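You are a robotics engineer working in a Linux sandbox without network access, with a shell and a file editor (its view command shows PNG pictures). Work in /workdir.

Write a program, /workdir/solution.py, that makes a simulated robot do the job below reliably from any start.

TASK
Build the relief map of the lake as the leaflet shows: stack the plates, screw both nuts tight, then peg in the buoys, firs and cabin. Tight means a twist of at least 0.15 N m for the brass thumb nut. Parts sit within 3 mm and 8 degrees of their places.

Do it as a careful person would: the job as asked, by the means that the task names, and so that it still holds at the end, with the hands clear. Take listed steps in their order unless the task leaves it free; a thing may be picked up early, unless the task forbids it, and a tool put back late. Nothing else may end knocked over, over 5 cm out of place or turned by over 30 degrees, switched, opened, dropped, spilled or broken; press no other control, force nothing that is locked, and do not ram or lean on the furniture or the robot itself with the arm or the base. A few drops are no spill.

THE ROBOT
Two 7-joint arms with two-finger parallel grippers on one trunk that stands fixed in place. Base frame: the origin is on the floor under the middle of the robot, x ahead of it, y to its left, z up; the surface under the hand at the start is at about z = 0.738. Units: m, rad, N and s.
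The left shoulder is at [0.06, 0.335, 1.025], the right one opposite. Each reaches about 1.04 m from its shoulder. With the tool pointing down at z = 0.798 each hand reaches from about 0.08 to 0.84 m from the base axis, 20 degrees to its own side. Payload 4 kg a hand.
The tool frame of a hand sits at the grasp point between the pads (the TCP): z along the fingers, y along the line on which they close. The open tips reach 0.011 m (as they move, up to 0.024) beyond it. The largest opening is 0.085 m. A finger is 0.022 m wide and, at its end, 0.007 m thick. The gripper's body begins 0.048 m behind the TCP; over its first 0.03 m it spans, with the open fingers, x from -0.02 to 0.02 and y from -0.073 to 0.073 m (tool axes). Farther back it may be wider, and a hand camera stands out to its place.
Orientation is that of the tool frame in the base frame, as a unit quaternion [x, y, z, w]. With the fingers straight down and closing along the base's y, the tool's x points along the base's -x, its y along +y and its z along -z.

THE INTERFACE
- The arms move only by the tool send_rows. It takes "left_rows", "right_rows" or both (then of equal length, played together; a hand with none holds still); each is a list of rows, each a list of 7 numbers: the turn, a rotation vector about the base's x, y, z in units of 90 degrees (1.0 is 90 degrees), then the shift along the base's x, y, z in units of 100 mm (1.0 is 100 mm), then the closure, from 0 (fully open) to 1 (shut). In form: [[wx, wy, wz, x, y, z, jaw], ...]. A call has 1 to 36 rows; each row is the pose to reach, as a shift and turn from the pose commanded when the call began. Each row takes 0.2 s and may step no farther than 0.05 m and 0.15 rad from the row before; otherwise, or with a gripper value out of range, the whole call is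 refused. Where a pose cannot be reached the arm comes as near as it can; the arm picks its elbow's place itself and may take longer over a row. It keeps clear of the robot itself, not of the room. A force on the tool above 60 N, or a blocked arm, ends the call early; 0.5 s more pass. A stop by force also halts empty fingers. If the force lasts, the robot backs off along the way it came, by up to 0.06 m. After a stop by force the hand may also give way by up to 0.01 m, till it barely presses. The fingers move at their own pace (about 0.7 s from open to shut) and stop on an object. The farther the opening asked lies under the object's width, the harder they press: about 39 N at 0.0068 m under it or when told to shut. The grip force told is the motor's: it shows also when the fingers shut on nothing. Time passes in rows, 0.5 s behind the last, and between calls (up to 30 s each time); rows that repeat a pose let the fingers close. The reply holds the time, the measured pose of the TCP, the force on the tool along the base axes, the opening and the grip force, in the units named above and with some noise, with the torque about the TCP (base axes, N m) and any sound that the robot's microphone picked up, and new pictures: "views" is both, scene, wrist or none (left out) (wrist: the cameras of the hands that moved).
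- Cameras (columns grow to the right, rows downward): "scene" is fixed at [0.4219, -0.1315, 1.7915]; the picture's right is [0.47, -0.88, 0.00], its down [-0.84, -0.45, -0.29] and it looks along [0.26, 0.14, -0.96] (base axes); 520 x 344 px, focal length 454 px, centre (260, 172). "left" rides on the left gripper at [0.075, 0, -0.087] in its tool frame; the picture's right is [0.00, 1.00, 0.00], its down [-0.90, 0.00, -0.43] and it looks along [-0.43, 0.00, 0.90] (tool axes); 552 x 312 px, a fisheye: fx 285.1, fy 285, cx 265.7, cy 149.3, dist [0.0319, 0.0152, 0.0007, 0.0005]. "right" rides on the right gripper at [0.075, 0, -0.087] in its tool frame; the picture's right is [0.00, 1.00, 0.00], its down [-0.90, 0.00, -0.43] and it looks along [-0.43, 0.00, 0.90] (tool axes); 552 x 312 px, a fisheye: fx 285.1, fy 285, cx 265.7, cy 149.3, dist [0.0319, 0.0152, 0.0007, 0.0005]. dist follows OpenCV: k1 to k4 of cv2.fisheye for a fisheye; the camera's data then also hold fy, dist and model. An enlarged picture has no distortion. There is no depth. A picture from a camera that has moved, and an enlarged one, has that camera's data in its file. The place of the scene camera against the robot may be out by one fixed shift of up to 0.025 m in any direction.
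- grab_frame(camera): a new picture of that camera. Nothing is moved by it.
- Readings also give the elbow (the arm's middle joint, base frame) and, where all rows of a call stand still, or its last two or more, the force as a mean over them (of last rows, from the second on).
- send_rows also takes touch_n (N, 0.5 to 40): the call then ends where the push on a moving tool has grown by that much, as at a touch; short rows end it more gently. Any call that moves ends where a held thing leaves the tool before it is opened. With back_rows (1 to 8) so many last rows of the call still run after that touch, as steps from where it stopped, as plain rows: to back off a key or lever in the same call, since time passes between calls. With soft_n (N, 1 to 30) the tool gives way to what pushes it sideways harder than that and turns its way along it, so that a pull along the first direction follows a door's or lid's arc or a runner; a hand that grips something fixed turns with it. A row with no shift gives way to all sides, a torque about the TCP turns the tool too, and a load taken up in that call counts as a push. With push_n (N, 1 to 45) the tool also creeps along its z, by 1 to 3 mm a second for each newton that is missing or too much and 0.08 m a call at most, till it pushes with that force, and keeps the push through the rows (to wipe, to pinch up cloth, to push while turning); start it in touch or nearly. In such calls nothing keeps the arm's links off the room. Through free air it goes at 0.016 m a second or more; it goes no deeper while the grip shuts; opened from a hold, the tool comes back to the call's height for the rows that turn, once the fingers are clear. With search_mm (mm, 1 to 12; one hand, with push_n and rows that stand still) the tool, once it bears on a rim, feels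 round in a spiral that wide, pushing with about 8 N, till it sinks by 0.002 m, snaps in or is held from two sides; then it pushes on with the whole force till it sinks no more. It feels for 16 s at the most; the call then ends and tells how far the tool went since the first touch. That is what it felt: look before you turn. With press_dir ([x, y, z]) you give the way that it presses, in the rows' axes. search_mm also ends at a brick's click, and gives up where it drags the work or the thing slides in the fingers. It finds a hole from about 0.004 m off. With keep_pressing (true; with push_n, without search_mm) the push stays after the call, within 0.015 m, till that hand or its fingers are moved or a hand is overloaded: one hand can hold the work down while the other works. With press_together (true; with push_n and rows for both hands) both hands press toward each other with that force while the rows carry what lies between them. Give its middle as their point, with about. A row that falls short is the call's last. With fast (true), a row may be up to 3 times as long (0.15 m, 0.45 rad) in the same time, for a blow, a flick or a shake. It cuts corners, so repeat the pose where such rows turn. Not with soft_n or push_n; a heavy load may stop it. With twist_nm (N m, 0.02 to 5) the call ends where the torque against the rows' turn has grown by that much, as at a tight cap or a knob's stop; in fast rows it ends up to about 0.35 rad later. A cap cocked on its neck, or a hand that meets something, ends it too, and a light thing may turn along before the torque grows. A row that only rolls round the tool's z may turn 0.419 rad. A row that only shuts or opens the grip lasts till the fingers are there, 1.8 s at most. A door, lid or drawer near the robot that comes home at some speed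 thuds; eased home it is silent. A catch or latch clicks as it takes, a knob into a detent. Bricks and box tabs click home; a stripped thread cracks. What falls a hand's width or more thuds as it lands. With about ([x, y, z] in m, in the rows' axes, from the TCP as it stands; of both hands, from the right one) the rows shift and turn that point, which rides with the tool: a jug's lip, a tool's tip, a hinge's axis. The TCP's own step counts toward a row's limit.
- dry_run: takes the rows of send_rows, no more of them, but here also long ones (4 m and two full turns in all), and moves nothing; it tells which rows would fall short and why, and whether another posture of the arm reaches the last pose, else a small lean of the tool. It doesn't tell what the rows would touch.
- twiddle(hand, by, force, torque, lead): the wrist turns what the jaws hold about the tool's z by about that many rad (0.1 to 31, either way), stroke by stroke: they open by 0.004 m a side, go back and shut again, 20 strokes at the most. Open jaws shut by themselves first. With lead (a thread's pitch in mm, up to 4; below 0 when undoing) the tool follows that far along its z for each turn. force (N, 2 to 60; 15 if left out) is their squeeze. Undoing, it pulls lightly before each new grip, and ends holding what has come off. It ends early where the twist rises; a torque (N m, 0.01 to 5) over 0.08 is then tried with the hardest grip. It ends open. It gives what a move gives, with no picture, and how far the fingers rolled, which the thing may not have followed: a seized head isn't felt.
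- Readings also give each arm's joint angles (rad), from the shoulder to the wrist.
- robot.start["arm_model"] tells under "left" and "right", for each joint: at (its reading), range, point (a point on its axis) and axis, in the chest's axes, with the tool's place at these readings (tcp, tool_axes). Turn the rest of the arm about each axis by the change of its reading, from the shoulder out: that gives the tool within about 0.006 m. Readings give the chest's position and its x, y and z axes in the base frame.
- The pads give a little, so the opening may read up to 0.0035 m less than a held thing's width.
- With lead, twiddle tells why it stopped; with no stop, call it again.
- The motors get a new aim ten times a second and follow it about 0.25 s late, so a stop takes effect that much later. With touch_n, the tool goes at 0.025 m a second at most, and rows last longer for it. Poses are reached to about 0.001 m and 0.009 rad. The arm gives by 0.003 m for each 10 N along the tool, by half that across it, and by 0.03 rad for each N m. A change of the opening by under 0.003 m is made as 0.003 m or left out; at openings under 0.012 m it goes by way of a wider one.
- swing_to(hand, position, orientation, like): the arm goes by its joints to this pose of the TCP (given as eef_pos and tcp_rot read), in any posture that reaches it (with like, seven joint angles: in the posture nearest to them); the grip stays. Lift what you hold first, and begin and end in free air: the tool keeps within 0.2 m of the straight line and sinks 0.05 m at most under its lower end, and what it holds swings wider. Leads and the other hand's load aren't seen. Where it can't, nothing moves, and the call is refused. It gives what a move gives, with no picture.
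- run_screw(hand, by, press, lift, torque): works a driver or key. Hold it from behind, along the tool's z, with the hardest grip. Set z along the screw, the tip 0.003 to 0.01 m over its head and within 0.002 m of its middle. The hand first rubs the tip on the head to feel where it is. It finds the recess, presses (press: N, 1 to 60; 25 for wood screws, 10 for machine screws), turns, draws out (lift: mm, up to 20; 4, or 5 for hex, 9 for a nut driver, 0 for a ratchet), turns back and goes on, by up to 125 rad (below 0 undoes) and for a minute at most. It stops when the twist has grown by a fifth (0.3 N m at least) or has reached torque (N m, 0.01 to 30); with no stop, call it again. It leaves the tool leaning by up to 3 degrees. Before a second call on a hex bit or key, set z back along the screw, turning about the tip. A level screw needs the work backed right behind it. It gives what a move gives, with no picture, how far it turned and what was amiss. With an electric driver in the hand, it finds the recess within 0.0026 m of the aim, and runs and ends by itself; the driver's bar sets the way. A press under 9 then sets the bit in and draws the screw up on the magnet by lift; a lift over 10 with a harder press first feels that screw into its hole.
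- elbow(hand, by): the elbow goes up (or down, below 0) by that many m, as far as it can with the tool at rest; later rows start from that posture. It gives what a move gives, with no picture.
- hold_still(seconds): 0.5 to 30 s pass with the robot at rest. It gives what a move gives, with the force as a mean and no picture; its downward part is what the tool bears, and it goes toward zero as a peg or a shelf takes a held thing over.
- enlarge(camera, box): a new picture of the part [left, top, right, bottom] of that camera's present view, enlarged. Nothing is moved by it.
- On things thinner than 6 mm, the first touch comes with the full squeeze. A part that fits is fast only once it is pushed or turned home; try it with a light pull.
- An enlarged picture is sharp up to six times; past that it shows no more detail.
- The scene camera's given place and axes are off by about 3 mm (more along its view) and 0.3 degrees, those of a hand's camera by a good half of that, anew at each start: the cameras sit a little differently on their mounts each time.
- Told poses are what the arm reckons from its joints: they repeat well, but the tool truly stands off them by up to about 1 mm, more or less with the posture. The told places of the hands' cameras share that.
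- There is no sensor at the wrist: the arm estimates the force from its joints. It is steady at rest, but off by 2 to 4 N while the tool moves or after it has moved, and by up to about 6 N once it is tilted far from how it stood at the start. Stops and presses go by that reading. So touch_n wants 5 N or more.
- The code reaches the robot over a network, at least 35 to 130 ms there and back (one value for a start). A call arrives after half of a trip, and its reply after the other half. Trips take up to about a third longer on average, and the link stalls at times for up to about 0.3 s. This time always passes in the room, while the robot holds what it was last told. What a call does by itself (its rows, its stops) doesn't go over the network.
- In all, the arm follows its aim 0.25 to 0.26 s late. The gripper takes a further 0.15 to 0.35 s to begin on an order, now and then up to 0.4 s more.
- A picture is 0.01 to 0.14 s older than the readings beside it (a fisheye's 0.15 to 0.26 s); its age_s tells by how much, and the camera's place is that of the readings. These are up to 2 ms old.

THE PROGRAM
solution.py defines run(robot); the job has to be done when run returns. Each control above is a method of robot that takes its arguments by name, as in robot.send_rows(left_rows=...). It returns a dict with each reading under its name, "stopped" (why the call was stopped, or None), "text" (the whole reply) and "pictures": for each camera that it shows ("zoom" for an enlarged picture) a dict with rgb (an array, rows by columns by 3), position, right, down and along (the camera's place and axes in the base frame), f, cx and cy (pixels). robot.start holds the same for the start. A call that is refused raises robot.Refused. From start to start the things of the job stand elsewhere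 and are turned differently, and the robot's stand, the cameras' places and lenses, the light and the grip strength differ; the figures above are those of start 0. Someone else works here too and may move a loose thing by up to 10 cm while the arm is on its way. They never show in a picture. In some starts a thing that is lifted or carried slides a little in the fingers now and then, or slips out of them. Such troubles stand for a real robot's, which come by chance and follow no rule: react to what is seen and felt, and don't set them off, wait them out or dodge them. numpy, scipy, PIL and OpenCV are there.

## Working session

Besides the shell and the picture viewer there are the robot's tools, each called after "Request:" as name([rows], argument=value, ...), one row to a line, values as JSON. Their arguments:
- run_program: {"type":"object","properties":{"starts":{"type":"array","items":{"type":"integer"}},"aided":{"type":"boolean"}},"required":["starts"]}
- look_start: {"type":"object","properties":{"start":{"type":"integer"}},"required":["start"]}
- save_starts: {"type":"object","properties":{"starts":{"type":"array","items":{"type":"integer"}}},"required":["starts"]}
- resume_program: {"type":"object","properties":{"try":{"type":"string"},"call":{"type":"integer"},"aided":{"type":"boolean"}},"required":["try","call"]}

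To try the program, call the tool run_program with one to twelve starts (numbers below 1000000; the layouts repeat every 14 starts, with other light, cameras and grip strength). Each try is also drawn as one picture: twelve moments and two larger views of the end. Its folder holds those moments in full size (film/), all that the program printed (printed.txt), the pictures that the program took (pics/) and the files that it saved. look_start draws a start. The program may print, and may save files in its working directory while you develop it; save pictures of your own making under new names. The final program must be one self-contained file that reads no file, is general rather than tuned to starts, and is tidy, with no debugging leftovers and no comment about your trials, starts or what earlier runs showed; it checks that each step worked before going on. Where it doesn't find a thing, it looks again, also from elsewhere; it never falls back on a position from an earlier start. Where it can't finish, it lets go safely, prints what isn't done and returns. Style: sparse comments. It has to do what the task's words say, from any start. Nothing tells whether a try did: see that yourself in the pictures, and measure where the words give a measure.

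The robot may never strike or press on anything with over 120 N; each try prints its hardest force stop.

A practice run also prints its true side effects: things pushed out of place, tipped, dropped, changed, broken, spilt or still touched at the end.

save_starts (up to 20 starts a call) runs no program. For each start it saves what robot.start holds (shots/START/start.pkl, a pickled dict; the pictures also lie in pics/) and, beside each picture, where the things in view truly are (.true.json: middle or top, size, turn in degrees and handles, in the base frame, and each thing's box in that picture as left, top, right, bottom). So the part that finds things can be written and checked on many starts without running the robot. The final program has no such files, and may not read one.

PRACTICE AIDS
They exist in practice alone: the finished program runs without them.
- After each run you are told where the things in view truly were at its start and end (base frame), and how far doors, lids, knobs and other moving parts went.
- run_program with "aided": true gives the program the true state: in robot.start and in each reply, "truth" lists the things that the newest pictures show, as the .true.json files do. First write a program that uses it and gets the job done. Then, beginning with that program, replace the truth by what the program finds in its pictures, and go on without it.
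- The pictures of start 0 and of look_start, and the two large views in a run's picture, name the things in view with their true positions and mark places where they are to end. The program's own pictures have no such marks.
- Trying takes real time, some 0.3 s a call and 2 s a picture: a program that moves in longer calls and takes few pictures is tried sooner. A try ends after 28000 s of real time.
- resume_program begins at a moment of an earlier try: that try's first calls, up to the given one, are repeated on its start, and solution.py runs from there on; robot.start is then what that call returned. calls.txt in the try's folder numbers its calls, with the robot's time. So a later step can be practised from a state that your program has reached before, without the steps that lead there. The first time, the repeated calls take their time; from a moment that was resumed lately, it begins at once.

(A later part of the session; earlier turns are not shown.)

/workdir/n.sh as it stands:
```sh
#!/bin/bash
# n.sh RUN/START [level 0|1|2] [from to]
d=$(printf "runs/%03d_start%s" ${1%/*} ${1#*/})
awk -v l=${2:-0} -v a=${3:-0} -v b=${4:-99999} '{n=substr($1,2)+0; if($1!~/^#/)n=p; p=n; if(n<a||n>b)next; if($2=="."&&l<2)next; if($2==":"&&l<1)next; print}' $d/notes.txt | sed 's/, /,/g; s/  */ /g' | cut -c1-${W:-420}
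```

```bash
cd /workdir && W=210 ./n.sh 26/62 2 213 220; echo; W=210 ./n.sh 26/55 2 718 723; echo; W=210 ./n.sh 26/61 2 816 822
```

```text
#213 . l rows8 t 420.3 [646.4,243.0,870.7] F [2.5,-2.2,-2.2] T [-0.13,0.01,0.0] w 85.3 0.0 
#214 : fit 185 fit_board green [94,95] q0.97 d[-1.2,0.5,-0.3] r[0.0,-0.0,0.8]
#214 : fit 186 refine_seated nut [94,95] q1.00 d[-1.0,-0.5,-0.7] r[0.0,-0.0,-0.3]
#215 . l rows21 t 426.2 [643.5,181.2,871.0] F [1.3,0.4,-0.9] T [0.04,0.24,-0.07] w 85.3 0.0 
#215 . JOINTS [0.6,1.0,0.8,1.2,2.5,-1.3,-2.8] [0.4,0.1,0.8,0.0,2.5,-2.5,-2.7]
#217 . l rows8 t 428.6 [656.5,239.5,870.7] F [0.7,-1.3,0.0] T [0.16,0.2,0.03] w 85.3 0.1 
#217 . JOINTS [0.5,1.0,0.9,1.1,2.5,-1.3,-2.7] [0.4,0.1,0.9,0.0,2.5,-2.5,-2.7]
#218 : fit 187 fit_board green [96,97] q1.00 d[0.4,-0.2,1.1] r[0.0,-0.0,0.0]
#218 : fit 188 refine_seated nut [96,97] q1.00 d[0.4,-0.3,0.0] r[0.0,-0.0,0.7]
#219 . l rows18 t 431.9 [653.6,225.3,866.4] F [1.4,-0.5,-0.2] T [0.07,0.27,0.1] w 28.8 0.1 
#219 . JOINTS [0.7,1.4,1.9,1.2,1.6,-1.9,-3.1] [0.5,0.6,1.9,0.0,1.6,-3.0,-2.4]
#219 TROUBLE the left hand did not arrive: out of reach
#220 . l rows9 t 433.1 [652.3,223.5,880.7] F [0.5,0.0,-0.1] T [0.05,0.23,-0.01] w 28.8 0.0 
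#220 . JOINTS [0.7,1.3,1.8,1.2,1.7,-1.8,-3.1] [0.5,0.5,1.8,0.0,1.7,-3.0,-2.5]

#718 : fit 611 fit_board green [179,180] q1.00 d[0.9,-1.5,0.1] r[-0.0,-0.0,-0.4]
#718 : fit 612 refine_seated nut [179,180] q1.00 d[-0.0,-0.4,-0.3] r[0.0,0.0,0.1]
#719 . r rows9 t 1730.3 [781.4,-82.7,860.9] F [1.1,-1.1,-0.9] T [-0.03,0.0,0.04] w 85.3 0.1 
#719 . JOINTS [0.1,1.0,-0.6,1.2,-2.3,-0.7,2.5] [-0.3,0.1,-0.6,-0.0,-2.4,-1.2,2.7]
#721 . r rows8 t 1732.8 [766.3,-24.7,860.5] F [-0.8,-2.5,-1.5] T [0.22,-0.39,0.2] w 85.3 0.1 
#721 . JOINTS [0.2,1.0,-0.6,1.1,-2.2,-0.7,2.4] [-0.3,0.1,-0.6,-0.0,-2.4,-1.3,2.7]
#722 : fit 613 fit_board green [181,182] q1.00 d[-0.1,0.3,-0.2] r[0.0,-0.0,0.1]
#722 : fit 614 refine_seated nut [181,182] q1.00 d[-0.1,-0.2,0.6] r[-0.0,0.0,-0.5]
#723 . r rows17 t 1736.3 [791.2,-19.0,855.5] F [-1.4,-0.6,-1.1] T [-0.05,-0.42,0.09] w 29.2 0.1 
#723 . JOINTS [-0.0,1.5,-1.7,0.9,-1.5,-1.2,3.1] [-0.4,0.4,-1.7,-0.0,-1.2,-2.0,2.4]
#723 TROUBLE the right hand did not arrive: out of reach

#816 . r rows12 t 1951.3 [469.8,-460.0,1029.6] F [1.5,3.0,0.9] T [-0.44,0.4,0.1] w 85.1 0.1 
#816 . JOINTS [0.3,0.4,0.9,1.6,-0.3,1.3,0.6] [0.6,0.1,0.9,0.0,-0.3,0.1,0.3]
#816 : fit 483 fit_board green [205,206,207,208,209,210,211,212,213,214,215,216] q0.75 d[-0.3,-0.1,-0.2] r[0.0,0.0,0.0]
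#816 : fit 484 fit_board rack [205,206,207,208,209,210,211,212,213,214,215,216] q0.53 d[-0.5,0.0,-0.0] r[0.1,0.2,0.1]
#816 : fit 485 search_board rack [215,216] q0.82 d[0.1,-1.8,0.0] r[0.0,-0.0,1.8]
#816 : fit 486 search_board rack [215,216] q0.89 d[-0.2,-1.7,0.0] r[0.0,-0.0,2.2]
#816 : fit 487 fit_board leaflet [205,206,207,208,209,210,211,212,213,214,215,216] q0.91 d[0.0,-0.0,0.3] r[0.1,-0.2,0.0]
#816 : fit 488 fitted white [206,208,211,213] q0.04 d[0.2,1.1,-0.0] r[0.0,-0.0,0.1]
#816 : fit 489 fitted white [206,208,211,213] q0.09 d[-0.9,2.0,-0.0] r[0.0,-0.0,-3.3]
#816 : fit 490 fitted white [206,208,211,213] q0.08 d[0.1,0.4,0.1] r[-0.0,0.0,2.0]
#816 : fit 491 fitted white [206,208,211,213] q0.16 d[-0.3,1.3,-1.3] r[0.3,1.2,1.4]
#816 : fit 492 fitted white [206,208,211,213] q0.13 d[-1.6,0.6,0.0] r[-0.4,-0.8,2.9]
#816 : fit 493 fitted white [206,208,211,213] q0.17 d[-0.4,1.0,0.8] r[1.8,-1.4,2.5]
#816 : fit 494 fitted white [206,208,211,213] q0.07 d[-1.4,-0.1,1.1] r[3.0,-1.5,1.9]
#816 : fit 495 fitted white [206,210] q0.67 d[0.4,0.9,0.0] r[0.0,0.0,1.5]
#816 : fit 496 fitted white [206,210] q0.30 d[0.6,-0.1,-0.0] r[-0.0,0.0,0.3]
#816 : fit 497 fitted white [206,210] q0.63 d[0.9,-3.4,0.0] r[0.0,0.0,-11.1]
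#816 : fit 498 fitted white [206,210] q0.93 d[-0.1,0.5,1.6] r[-2.1,-2.7,0.8]
#816 : fit 499 fitted white [206,210] q0.93 d[0.6,-0.9,1.7] r[-3.4,-5.3,-2.2]
#816 : fit 500 fitted white [206,210] q0.92 d[-0.3,2.0,1.4] r[-3.6,0.6,4.1]
#816 : fit 501 fitted white [206,210] q0.78 d[3.2,2.5,4.2] r[2.5,-12.9,6.6]
#816 : fit 502 fitted white [206,208,211,213] q0.05 d[-0.9,0.8,-0.0] r[0.0,0.0,0.8]
#816 : fit 503 fitted white [206,208,211,213] q0.09 d[-0.3,0.7,-0.0] r[-0.0,0.0,-1.8]
#816 : fit 504 fitted white [206,208,211,213] q0.07 d[0.5,-0.5,0.1] r[-0.0,0.0,-0.3]
#816 : fit 505 fitted white [206,208,211,213] q0.20 d[-0.6,0.8,2.0] r[-0.4,-3.2,4.4]
#816 : fit 506 fitted white [206,208,211,213] q0.16 d[2.0,0.9,-1.6] r[-1.1,5.0,2.1]
#816 : fit 507 fitted white [206,208,211,213] q0.07 d[0.7,-0.8,-0.8] r[0.2,-0.9,0.5]
#816 : fit 508 fitted white [206,208,211,213] q0.12 d[-0.3,-1.6,-0.6] r[-3.2,0.0,-1.8]
#816 : fit 509 fitted white [206,208,213] q0.06 d[0.1,0.0,-0.0] r[-0.0,0.0,-0.9]
#816 : fit 510 fitted white [206,208,213] q0.07 d[-0.0,1.6,-0.0] r[0.0,-0.0,-2.5]
#816 : fit 511 fitted white [206,208,213] q0.08 d[0.7,0.9,-0.0] r[-0.0,-0.0,2.0]
#816 : fit 512 fitted white [206,208,213] q0.07 d[-0.3,-1.6,-0.0] r[-0.0,0.0,2.9]
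#816 : fit 513 fitted white [206,208,213] q0.12 d[0.7,-1.1,-0.0] r[0.1,0.7,3.1]
#816 : fit 514 fitted white [206,208,213] q0.13 d[0.8,1.6,-0.7] r[2.9,-0.1,-0.7]
#816 : fit 515 fitted white [206,208,213] q0.15 d[0.9,-0.1,0.1] r[0.5,0.7,2.2]
#816 : fit 516 fitted white [206,208,213] q0.10 d[0.8,0.2,1.9] r[-7.3,1.1,1.2]
#816 : fit 517 fitted white [206,208,213] q0.09 d[0.1,-0.7,-0.0] r[0.0,-0.0,-0.2]
#816 : fit 518 fitted white [206,208,213] q0.11 d[-1.1,0.7,0.0] r[0.0,-0.0,-2.9]
#816 : fit 519 fitted white [206,208,213] q0.09 d[-1.1,0.7,0.0] r[0.0,-0.0,-4.1]
#816 : fit 520 fitted white [206,208,213] q0.27 d[0.7,0.8,-0.4] r[2.9,-4.4,-2.3]
#816 : fit 521 fitted white [206,208,213] q0.21 d[0.7,0.0,-0.2] r[-1.0,-0.8,1.7]
#816 : fit 522 fitted white [206,208,213] q0.20 d[-0.1,-2.6,-1.7] r[0.2,3.4,-1.4]
#816 : fit 523 fitted white [206,208,213] q0.17 d[-0.8,0.1,3.0] r[-0.3,6.3,-1.9]
#816 : fit 524 fitted white [206,208,211,213] q0.04 d[-0.6,-0.5,0.0] r[-0.0,-0.0,0.2]
#816 : fit 525 fitted white [206,208,211,213] q0.28 d[-0.7,0.1,-0.0] r[-0.0,-0.0,-0.2]
#816 : fit 526 fitted white [206,208,211,213] q0.10 d[0.7,0.1,-0.0] r[0.0,-0.0,-0.8]
#816 : fit 527 fitted white [206,208,211,213] q0.08 d[0.7,-2.0,0.1] r[-0.0,-0.0,-1.1]
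#816 : fit 528 fitted white [206,208,211,213] q0.14 d[-0.4,-2.0,-1.6] r[2.3,-3.4,2.4]
#816 : fit 529 fitted white [206,208,211,213] q0.12 d[-0.2,-1.6,1.1] r[2.0,-0.6,3.6]
#816 : fit 530 fitted white [206,208,211,213] q0.09 d[0.8,0.5,0.7] r[0.0,-1.4,1.5]
#816 : fit 531 fitted white [206,208,211,213] q0.12 d[0.9,-1.7,1.8] r[-0.8,-3.8,-3.0]
#816 : fit 532 fitted white [216] q0.00 d[0.0,0.0,0.0] r[0.0,0.0,0.0]
#816 : fit 533 fitted white [216] q0.00 d[0.0,0.0,0.0] r[0.0,0.0,0.0]
#816 : fit 534 fitted white [216] q0.00 d[0.0,0.0,0.0] r[0.0,0.0,0.0]
#816 : fit 535 fitted white [206,208] q0.19 d[-0.6,-0.3,-0.0] r[0.0,0.0,2.6]
#816 : fit 536 fitted white [206,208] q0.14 d[-0.6,-1.7,0.0] r[0.0,0.0,-1.0]
#816 : fit 537 fitted white [206,208] q0.14 d[-0.6,0.1,0.0] r[0.0,0.0,0.1]
#816 : fit 538 fitted white [206,208] q0.18 d[1.5,2.4,-0.8] r[2.6,-1.7,2.0]
#816 : fit 539 fitted white [206,208] q0.23 d[1.7,1.7,-1.4] r[-4.5,-0.0,-1.2]
#816 : fit 540 fitted white [206,208] q0.27 d[-1.0,1.7,-0.6] r[-1.0,3.2,-2.3]
#816 : fit 541 fitted white [206,208] q0.24 d[0.5,1.8,-3.2] r[-4.6,0.1,-2.5]
#816 : fit 542 fitted white [206,208] q0.23 d[-0.9,-1.2,0.0] r[0.0,0.0,1.7]
#816 : fit 543 fitted white [206,208] q0.13 d[0.5,1.1,-0.0] r[-0.0,0.0,-0.0]
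#816 : fit 544 fitted white [206,208] q0.11 d[1.3,1.4,0.0] r[0.0,0.0,4.1]
#816 : fit 545 fitted white [206,208] q0.30 d[1.1,0.7,-0.3] r[1.3,-1.9,7.1]
#816 : fit 546 fitted white [206,208] q0.24 d[1.6,1.2,0.1] r[4.0,-4.0,3.9]
#816 : fit 547 fitted white [206,208] q0.28 d[-2.0,-0.9,-0.5] r[0.9,-3.2,2.8]
#816 : fit 548 fitted white [206,208] q0.23 d[0.1,0.1,0.6] r[0.2,-1.8,1.9]
#816 : fit 549 fitted white [206,208] q0.08 d[0.2,-0.2,0.0] r[-0.0,-0.0,0.2]
#816 : fit 550 fitted white [206,208] q0.00 d[0.0,0.0,0.0] r[0.0,0.0,0.0]
#816 : fit 551 fitted white [206,208] q0.00 d[0.0,0.0,0.0] r[0.0,0.0,0.0]
#816 : fit 552 fitted white [206,208] q0.00 d[0.0,0.0,0.0] r[0.0,0.0,0.0]
#816 : fit 553 fitted white [206,208] q0.11 d[-0.7,1.6,-0.9] r[-4.1,-3.4,-0.3]
#816 : fit 554 fitted white [206,208] q0.12 d[0.5,0.3,0.5] r[1.0,-2.2,0.4]
#816 : fit 555 fitted white [206,208] q0.14 d[-0.3,1.7,-0.0] r[3.5,0.9,2.9]
#816 : fit 556 fitted white [206,208] q0.15 d[0.2,-0.6,-0.2] r[-2.6,0.1,0.3]
#816 : fit 557 fitted white [206,208,211] q0.15 d[0.9,-1.7,0.0] r[-0.0,0.0,2.6]
#816 : fit 558 fitted white [206,208,211] q0.13 d[-0.4,-1.1,0.0] r[0.0,-0.0,-0.0]
#816 : fit 559 fitted white [206,208,211] q0.11 d[1.0,0.6,-0.1] r[0.0,-0.0,-0.3]
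#816 : fit 560 fitted white [206,208,211] q0.14 d[1.1,-1.0,-0.0] r[0.6,1.1,0.2]
#816 : fit 561 fitted white [206,208,211] q0.13 d[-0.1,0.2,0.2] r[-1.4,1.2,0.1]
#816 : fit 562 fitted white [206,208,211] q0.11 d[0.4,-1.1,-0.7] r[0.1,-0.3,-0.6]
#816 : fit 563 fitted white [206,208,211] q0.13 d[-0.5,0.3,0.1] r[-1.0,-0.4,-0.9]
#816 : fit 564 fitted white [206,213] q0.20 d[-0.3,-0.8,0.1] r[-0.0,0.0,-0.2]
#816 : fit 565 fitted white [206,213] q0.11 d[-0.3,2.4,0.0] r[-0.0,0.0,-5.3]
#816 : fit 566 fitted white [206,213] q0.13 d[0.6,-0.2,0.1] r[0.0,-0.0,5.6]
#816 : fit 567 fitted white [206,213] q0.21 d[-1.8,3.1,1.8] r[-3.9,3.0,-8.9]
#816 : fit 568 fitted white [206,213] q0.21 d[-0.9,0.3,-0.5] r[1.4,-1.9,1.1]
#816 : fit 569 fitted white [206,213] q0.20 d[-0.5,-0.7,0.8] r[-0.0,0.6,0.1]
#816 : fit 570 fitted white [206,213] q0.22 d[2.1,2.0,-1.3] r[-0.9,4.6,-2.9]
#816 : fit 571 fitted white [206,208,211] q0.07 d[-0.3,0.5,0.0] r[0.0,0.0,-0.0]
#816 : fit 572 fitted white [206,208,211] q0.09 d[0.4,-0.9,0.0] r[-0.0,-0.0,1.0]
#816 : fit 573 fitted white [206,208,211] q0.07 d[-0.9,-0.7,0.0] r[0.0,0.0,1.2]
#816 : fit 574 fitted white [206,208,211] q0.18 d[-1.0,-1.7,0.9] r[1.8,0.7,5.3]
#816 : fit 575 fitted white [206,208,211] q0.19 d[-2.1,-1.0,1.5] r[0.4,3.5,2.0]
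#816 : fit 576 fitted white [206,208,211] q0.22 d[0.0,-1.8,1.5] r[0.1,1.9,3.3]
#816 : fit 577 fitted white [206,208,211] q0.24 d[-3.4,-3.2,2.2] r[-6.3,4.6,5.9]
#816 : fit 578 fitted cabin [210,215] q0.60 d[0.4,-0.3,-0.5] r[0.0,-0.0,-0.2]
#816 : fit 579 fitted cabin [210,215] q0.40 d[0.5,0.4,-0.0] r[0.0,-0.0,-5.4]
#816 : fit 580 fitted red [210,215] q0.23 d[0.1,0.1,-0.0] r[-0.0,-0.0,0.2]
#816 : fit 581 fitted cabin [210,215] q0.21 d[0.1,0.3,-0.1] r[0.0,-0.0,1.2]
#816 : fit 582 fitted red [206,210] q0.92 d[-0.1,-0.7,0.1] r[-0.0,0.0,-0.0]
#816 : fit 583 fitted red [206,210] q0.22 d[0.8,-0.7,0.0] r[0.0,0.0,2.6]
#816 : fit 584 fitted red [206,210] q0.18 d[-0.2,-1.0,0.0] r[-0.0,0.0,-0.6]
#816 : fit 585 fitted cabin [206,210] q0.16 d[1.6,-0.8,0.0] r[0.0,-0.0,3.6]
#816 : fit 586 fitted yellow [206,210] q0.66 d[-0.2,-0.1,0.1] r[0.0,-0.0,1.3]
#816 : fit 587 fitted yellow [206,210] q0.21 d[0.9,-0.5,-0.0] r[0.0,-0.0,2.4]
#816 : fit 588 fitted yellow [206,210] q0.23 d[-0.7,-0.2,0.0] r[-0.0,-0.0,-2.4]
#816 : fit 589 fitted yellow [206,208,211,213] q0.20 d[-1.8,-2.0,0.0] r[0.0,0.0,-3.2]
#816 : fit 590 fitted yellow [206,208,211,213] q0.19 d[0.7,-3.8,0.1] r[-0.0,0.0,7.9]
#816 : fit 591 fitted yellow [206,208,211,213] q0.07 d[-0.3,-0.0,0.1] r[0.0,0.0,-0.7]
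#816 : fit 592 fitted yellow [206,208,211,213] q0.21 d[0.3,0.1,-0.0] r[-0.0,-0.0,0.0]
#816 : fit 593 fitted yellow [206,208,211,213] q0.34 d[-0.0,-0.7,2.0] r[-2.0,-2.7,1.0]
#816 : fit 594 fitted yellow [206,208,211,213] q0.38 d[-0.4,1.2,0.9] r[-3.8,-1.7,-2.0]
#816 : fit 595 fitted yellow [206,208,211,213] q0.33 d[3.2,-0.3,3.2] r[2.5,10.7,-1.4]
#816 : fit 596 fitted yellow [206,208,211,213] q0.37 d[0.1,-1.2,1.6] r[-2.2,-2.8,-1.8]
#816 : fit 597 fitted yellow [206,208,211,213] q0.13 d[0.3,0.8,0.0] r[0.0,0.0,-0.0]
#816 : fit 598 fitted yellow [206,208,211,213] q0.18 d[0.1,0.6,-0.1] r[0.0,-0.0,3.7]
#816 : fit 599 fitted yellow [206,208,211,213] q0.15 d[-0.5,-1.2,-0.1] r[-0.0,0.0,0.6]
#816 : fit 600 fitted yellow [206,208,211,213] q0.27 d[0.5,-0.2,3.7] r[-0.1,-8.7,-0.7]
#816 : fit 601 fitted yellow [206,208,211,213] q0.35 d[0.8,0.0,1.5] r[-1.4,-3.1,0.3]
#816 : fit 602 fitted yellow [206,208,211,213] q0.25 d[2.2,-1.8,1.2] r[2.3,-4.4,-5.9]
#816 : fit 603 fitted yellow [206,208,211,213] q0.32 d[-0.9,-0.9,3.2] r[0.3,3.8,1.4]
#816 : fit 604 fitted yellow [206,208,211,213] q0.12 d[0.3,-0.9,-0.2] r[-0.0,0.0,0.3]
#816 : fit 605 fitted yellow [206,208,211,213] q0.10 d[1.1,-0.6,0.1] r[-0.0,-0.0,1.9]
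#816 : fit 606 fitted yellow [206,208,211,213] q0.16 d[0.9,-0.8,0.2] r[-0.0,-0.0,-1.6]
#816 : fit 607 fitted yellow [206,208,211,213] q0.31 d[0.4,1.0,-0.4] r[-0.1,3.8,2.2]
#816 : fit 608 fitted yellow [206,208,211,213] q0.29 d[0.2,-1.1,-1.1] r[-1.6,7.2,-1.4]
#816 : fit 609 fitted yellow [206,208,211,213] q0.30 d[1.1,-0.7,1.5] r[-1.4,-0.7,-0.9]
#816 : fit 610 fitted yellow [206,208,211,213] q0.23 d[0.3,2.2,0.0] r[3.7,-0.3,7.2]
#816 : fit 611 fitted yellow [206,208,211,213] q0.13 d[0.4,-0.9,-0.0] r[-0.0,0.0,0.7]
#816 : fit 612 fitted yellow [206,208,211,213] q0.19 d[2.0,-1.5,0.0] r[-0.0,0.0,6.0]
#816 : fit 613 fitted yellow [206,208,211,213] q0.04 d[0.3,0.2,0.0] r[0.0,-0.0,-0.4]
#816 : fit 614 fitted yellow [206,208,211,213] q0.23 d[-0.6,-0.3,0.0] r[0.0,0.0,0.3]
#816 : fit 615 fitted yellow [206,208,211,213] q0.34 d[1.1,-0.5,0.3] r[-2.3,-2.0,0.3]
#816 : fit 616 fitted yellow [206,208,211,213] q0.32 d[1.6,-1.2,0.1] r[-0.3,2.7,3.5]
#816 : fit 617 fitted yellow [206,208,211,213] q0.31 d[-0.0,-0.7,0.9] r[-3.0,0.6,-1.2]
#816 : fit 618 fitted yellow [206,208,211,213] q0.34 d[0.7,0.3,0.5] r[0.7,1.2,-3.3]
#816 : fit 619 fitted yellow [206,208,211,213] q0.16 d[-0.4,0.1,-0.0] r[-0.0,0.0,0.6]
#816 : fit 620 fitted yellow [206,208,211,213] q0.09 d[0.7,-0.7,-0.0] r[-0.0,-0.0,0.4]
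#816 : fit 621 fitted yellow [206,208,211,213] q0.22 d[1.0,-0.7,-0.1] r[-0.0,-0.0,-0.9]
#816 : fit 622 fitted yellow [206,208,211,213] q0.07 d[-0.2,0.6,0.0] r[-0.0,0.0,-1.4]
#816 : fit 623 fitted yellow [206,208,211,213] q0.37 d[0.1,-2.3,2.0] r[-4.2,0.3,-0.9]
#816 : fit 624 fitted yellow [206,208,211,213] q0.36 d[2.0,-1.2,1.6] r[-0.3,-4.2,-0.4]
#816 : fit 625 fitted yellow [206,208,211,213] q0.39 d[2.1,-0.5,1.6] r[0.5,-4.5,1.4]
#816 : fit 626 fitted yellow [206,208,211,213] q0.31 d[-0.1,0.4,-0.7] r[2.0,3.4,0.5]
#816 : fit 627 fitted fir [206,210] q0.62 d[-0.1,0.1,0.0] r[0.0,0.0,-0.5]
#816 : fit 628 fitted fir [206,210] q0.35 d[-1.3,-2.1,0.1] r[0.0,-0.0,1.9]
#816 : fit 629 fitted fir [206,210] q0.23 d[-0.1,-1.2,0.0] r[0.0,-0.0,0.2]
#816 : fit 630 fitted fir [206,210] q0.24 d[-0.3,-2.1,0.1] r[0.0,-0.0,1.3]
#816 : fit 631 fitted fir [206,210] q0.61 d[0.0,1.1,0.0] r[0.0,0.0,-0.5]
#816 : fit 632 fitted fir [206,210] q0.47 d[0.2,-0.6,0.0] r[0.0,-0.0,-0.5]
#816 : fit 633 fitted fir [206,210] q0.37 d[-0.7,-0.4,0.0] r[0.0,-0.0,-0.2]
#816 : fit 634 fitted fir [206,210] q0.30 d[0.2,-1.2,0.0] r[0.0,0.0,-0.7]
#816 : fit 635 fitted fir [205] q0.96 d[-0.1,-0.5,-0.0] r[0.0,0.0,0.2]
#816 : fit 636 fitted fir [205] q0.56 d[-0.2,-0.1,-0.0] r[-0.0,-0.0,-1.2]
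#816 : fit 637 fitted fir [205] q0.46 d[-0.7,-0.2,-0.0] r[0.0,-0.0,-1.7]
#816 : fit 638 fitted fir [205] q0.48 d[-0.6,0.7,0.0] r[-0.0,0.0,-1.9]
#816 survey = () 13s
#816 : state 20
#816 world 0.7468 purple@[707,89,760] blue@[706,89,768] teal@[706,89,776] green@[707,89,784] base@[706,89,748] rack@[188,-350,747] leaflet@[854,130,747] white@[555,174,760]tilt65 cabin@[419,-31,747] red@[538,22
#816 PEG (white,teal,(54.0000,-26.5000))
#816 CLEAR_AWAY white@[555,174,760]tilt65
#816 plan white@[555,174,760]tilt65 (,) = [right c2.4 g0.5 w12 h-4 l35 -> rack [219,-431] h17 l-30] 1s
#817 . r rows28 t 1973.3 [524.8,146.0,831.1] F [0.8,2.1,0.0] T [-0.19,0.21,0.12] w 85.1 0.1 
#817 . JOINTS [1.5,1.1,1.0,1.4,-0.5,0.6,-0.8] [0.5,0.2,1.0,0.0,-1.3,-0.1,0.9]
#819 . r rows8 t 1975.6 [528.3,204.9,831.2] F [0.7,0.8,1.7] T [-0.13,0.28,0.07] w 85.1 0.0 
#819 . JOINTS [1.5,1.2,1.0,1.2,-0.4,0.8,-0.9] [0.4,0.2,1.0,0.0,-1.2,-0.1,0.7]
#820 : fit 639 fitted white [217,218] q0.59 d[-0.6,0.7,0.2] r[-0.0,-0.0,0.4]
#820 : fit 640 fitted white [217,218] q0.47 d[-1.1,-0.0,0.1] r[0.0,0.0,0.6]
#820 : fit 641 fitted white [217,218] q0.38 d[1.5,-2.1,0.1] r[-0.0,0.0,-5.0]
#820 : fit 642 fitted white [217,218] q1.00 d[0.6,0.8,2.7] r[-1.9,-8.4,2.5]
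#820 : fit 643 fitted white [217,218] q1.00 d[0.7,0.8,-1.5] r[-3.3,5.2,1.7]
#820 : fit 644 fitted white [217,218] q0.85 d[0.8,-0.4,1.2] r[1.8,-5.6,-2.4]
#820 : fit 645 fitted white [217,218] q0.94 d[2.8,0.1,-3.8] r[3.9,14.5,1.7]
#820 : fit 646 refine_part white [217,218] q1.00 d[0.0,0.0,0.1] r[-0.1,-0.3,0.0]
#820 refine_part white@[558,176,767]tilt89 (,) = 1s
#820 TAKE white@[558,176,767]tilt89 [right c3.2 g0.8 w12 h2 l39 -> rack [209,-277] h-73 l-50]
#821 . r rows9 t 1979.3 [523.4,175.0,835.2] F [0.6,1.8,-0.7] T [-0.29,0.17,0.03] w 19.6 0.2 
#821 . JOINTS [1.5,1.1,0.9,1.4,-0.4,0.5,-0.8] [0.5,0.2,0.9,0.0,-1.4,-0.2,1.0]
#822 . r rows17 {'touch_n': 12} t 1983.3 [523.6,175.4,785.8] F [-1.8,0.6,9.7] T [-0.51,0.29,-0.04] w 19.6 0.5 
#822 . JOINTS [1.5,1.2,0.9,1.4,-0.5,0.5,-0.8] [0.5,0.2,0.9,0.0,-1.5,-0.2,1.1]
#822 TROUBLE the right hand did not arrive: out of reach
#822 : at run:1947 peg:1811 handiest:1797 clear_away:1760 fetch:1658 take:1592 move:1005 glide:1000 Trouble('the right hand did not arrive: out of reach')
#822 RECOVER
```

```bash
cd /workdir && W=210 ./n.sh 26/56 2 847 857; echo; W=210 ./n.sh 26/62 2 757 767; echo; W=700 ./n.sh 25/52 0 262 312
```

```text
#847 : fit 393 fit_board green [180,181] q1.00 d[0.0,-0.1,-0.1] r[0.0,0.0,0.0]
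#847 : fit 394 refine_seated yellow [180,181] q0.91 d[-0.2,-0.0,-0.0] r[-0.0,0.1,0.0]
#847 : state 16
#847 PEG (white,teal,(54.0000,-26.5000))
#847 CLEAR_AWAY white@[590,32,748]tilt90
#847 plan white@[590,32,748]tilt90 (,) = [left c4.2 g0.3 w12 h-16 l0 -> table [537,270] h-1 l0] 9s
#847 plan white@[590,32,748]tilt90 (,) (cabin@[458,-152,742],red@[549,117,749],yellow@[740,-250,742],fir@[567,25,749],fir@[672,-106,742],fir@[498,-106,742]) = [left c4.2 g0.3 w12 h-16 l0 -> table [421,33] h-106
#848 . r rows21 t 2099.9 [469.9,-459.7,1030.2] F [0.4,2.9,1.3] T [-0.35,0.31,-0.05] w 84.8 0.0 
#849 . l rows20 t 2104.5 [598.7,-1.8,818.1] F [-1.5,-1.3,-0.2] T [0.19,-0.09,-0.04] w 85.1 0.1 
#851 . l rows8 t 2106.8 [615.1,56.1,819.0] F [-2.2,-0.6,0.4] T [0.07,-0.22,-0.08] w 85.1 0.0 
#852 : fit 395 fitted white [182,183] q1.00 d[0.8,0.1,0.1] r[0.0,0.0,-0.7]
#852 : fit 396 fitted white [182,183] q0.93 d[-1.0,-3.7,0.0] r[-0.0,-0.0,11.9]
#852 : fit 397 fitted white [182,183] q0.30 d[-0.7,-0.4,-0.0] r[-0.0,-0.0,0.1]
#852 : fit 398 refine_part white [182,183] q1.00 d[0.0,-0.0,0.1] r[-0.1,-0.0,-0.0]
#852 refine_part white@[591,31,748]tilt90 (,) = 1s
#852 TAKE white@[591,31,748]tilt90 [left c0.3 g0.3 w12 h-16 l5 -> table [535,270] h-1 l5]
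#853 . l rows5 t 2109.2 [615.0,56.1,829.2] F [-2.4,-0.5,-0.9] T [0.07,-0.15,-0.05] w 20.3 0.1 
#854 . l rows8 t 2111.3 [606.5,26.7,829.2] F [-2.2,0.5,-0.3] T [-0.02,-0.15,0.05] w 20.3 0.1 
#855 . l rows18 {'touch_n': 12} t 2115.5 [606.5,26.7,772.2] F [-2.2,0.1,-0.5] T [-0.02,-0.17,0.01] w 20.3 0.0 
#856 : fit 399 fit_near_hand white [184] q0.96 d[-0.2,-0.2,0.1] r[0.0,-0.0,-0.0]
#857 . l rows2 t 2117.3 [608.1,25.8,776.6] F [-2.0,0.3,5.6] T [0.01,-0.11,-0.13] w 0.0 14.6 
#857 TROUBLE the fingers missed the white buoy
#857 : at run:1947 peg:1811 handiest:1797 clear_away:1760 fetch:1658 take:1604 Trouble('the fingers missed the white buoy')
#857 RECOVER

#758 . l rows8 t 1810.1 [769.0,245.7,872.9] F [0.5,-1.5,-1.5] T [0.05,0.06,-0.08] w 85.3 0.0 
#759 : fit 341 fit_board green [204,205] q0.96 d[-0.1,0.0,-0.8] r[-0.0,-0.0,-0.0]
#759 : fit 342 refine_seated fir [204,205] q1.00 d[-0.3,-0.2,-0.1] r[0.2,-0.6,-0.3]
#759 : state 17
#759 PEG (fir,green,(-90,-24))
#759 CLEAR_AWAY fir@[471,-201,762]tilt105
#759 plan fir@[471,-201,762]tilt105 (,) = [left c6.3 g0.6 w16 h-5 l-4 -> table [363,317] h-77 l-5] 6s
#759 plan fir@[471,-201,762]tilt105 (,) (cabin@[450,90,750]) = [right c6.2 g0.6 w16 h-2 l5 -> table [423,219] h73 l5] 6s
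#760 . l rows22 t 1827.9 [459.8,-223.9,856.5] F [0.7,1.4,-1.4] T [-0.21,0.14,-0.05] w 85.3 0.0 
#762 . l rows8 t 1830.2 [466.1,-166.7,836.5] F [0.1,0.3,-1.9] T [-0.1,0.08,-0.04] w 85.3 0.1 
#763 : fit 343 fitted fir [206,207] q0.85 d[0.7,-0.3,-0.5] r[-0.0,0.0,-1.8]
#763 : fit 344 fitted fir [206,207] q0.66 d[-0.3,-0.4,-0.2] r[0.0,-0.0,-2.3]
#763 : fit 345 fitted fir [206,207] q0.34 d[0.3,0.4,-0.1] r[0.0,0.0,-0.3]
#763 : fit 346 fitted fir [206,207] q0.85 d[1.3,3.4,-0.4] r[-0.0,0.0,12.8]
#763 : fit 347 refine_part fir [206,207] q0.94 d[-0.4,0.1,-1.2] r[0.0,0.9,0.4]
#763 refine_part fir@[472,-202,761]tilt104 (,) = 1s
#763 TAKE fir@[472,-202,761]tilt104 [left c1.0 g0.6 w16 h-1 l14 -> table [367,326] h-80 l16]
#764 . l rows14 t 1834.5 [455.8,-201.5,840.8] F [1.1,-0.7,-1.5] T [0.07,0.1,0.02] w 23.5 0.1 
#765 . l rows18 {'touch_n': 12} t 1838.7 [455.5,-201.0,781.0] F [0.9,-0.5,-1.1] T [-0.02,0.22,0.08] w 23.5 0.0 
#766 : fit 348 fit_near_hand fir [208] q0.72 d[0.2,-0.0,-0.1] r[0.0,0.0,0.0]
#767 . l rows2 t 1840.7 [456.8,-203.0,788.5] F [0.7,-0.4,-0.1] T [-0.08,0.08,-0.1] w 0.0 31.4 stopped in row 2 (left hand): the held thing left the tool; the commanded pose is now the measured one
#767 . TEXT {'left_mean force': [0.93,-0.29,2.42],'right_mean force': [0.65,-1.28,-0.29],"left joints allow a turn about the tool's z of": [4.538,-2.618],'stopped in row 2 (left hand)': 'the held thing left the
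#767 TROUBLE the fingers missed the fir
#767 : at run:1947 peg:1811 handiest:1797 clear_away:1760 fetch:1658 take:1604 Trouble('the fingers missed the fir')
#767 RECOVER

#266 TROUBLE ejected
#266 RECOVER
#288 survey = () 8s
#288 world 0.7461 purple@[786,292,746] blue@[571,-251,746] teal@[585,283,746] green@[786,-287,746] base@[747,32,747] rack@[602,22,745] leaflet@[893,35,747] white@[460,245,746] white@[645,-63,752]tilt90 cabin@[629,-481,746] red@[794,377,754] red@[849,46,746] yellow@[615,259,754] yellow@[685,256,746] fir@[671,304,746] fir@[603,-346,754] fir@[647,-46,757]tilt105 nut@[688,-454,746] nut@[554,-397,746]
#288 CLEAR_AWAY white@[645,-63,752]tilt90
#288 plan white@[645,-63,752]tilt90 (,) = 6s
#288 plan white@[645,-63,752]tilt90 (,) (white@[460,245,746],cabin@[629,-481,746],red@[794,377,754],red@[849,46,746],yellow@[615,259,754],yellow@[685,256,746],fir@[671,304,746],fir@[603,-346,754],fir@[647,-46,757]tilt105,nut@[688,-454,746],nut@[554,-397,746]) = 5s
#288 TROUBLE there is no good grip on the white buoy
#288 RECOVER
#310 survey = () 8s
#310 world 0.7461 purple@[786,291,746] blue@[572,-251,746] teal@[585,283,746] green@[786,-287,746] base@[747,32,747] rack@[602,22,745] leaflet@[893,35,747] white@[460,245,746] white@[645,-63,752]tilt90 cabin@[630,-481,746] red@[794,377,754] red@[850,46,746] yellow@[615,259,754] yellow@[683,256,746] fir@[671,304,746] fir@[603,-346,755] fir@[647,-46,757]tilt105 nut@[688,-454,746] nut@[554,-397,746]
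#310 CLEAR_AWAY white@[645,-63,752]tilt90
#310 plan white@[645,-63,752]tilt90 (,) = 5s
#310 plan white@[645,-63,752]tilt90 (,) (white@[460,245,746],cabin@[630,-481,746],red@[794,377,754],red@[850,46,746],yellow@[615,259,754],yellow@[683,256,746],fir@[671,304,746],fir@[603,-346,755],fir@[647,-46,757]tilt105,nut@[688,-454,746],nut@[554,-397,746]) = 5s
#310 TROUBLE there is no good grip on the white buoy
#310 RECOVER
```

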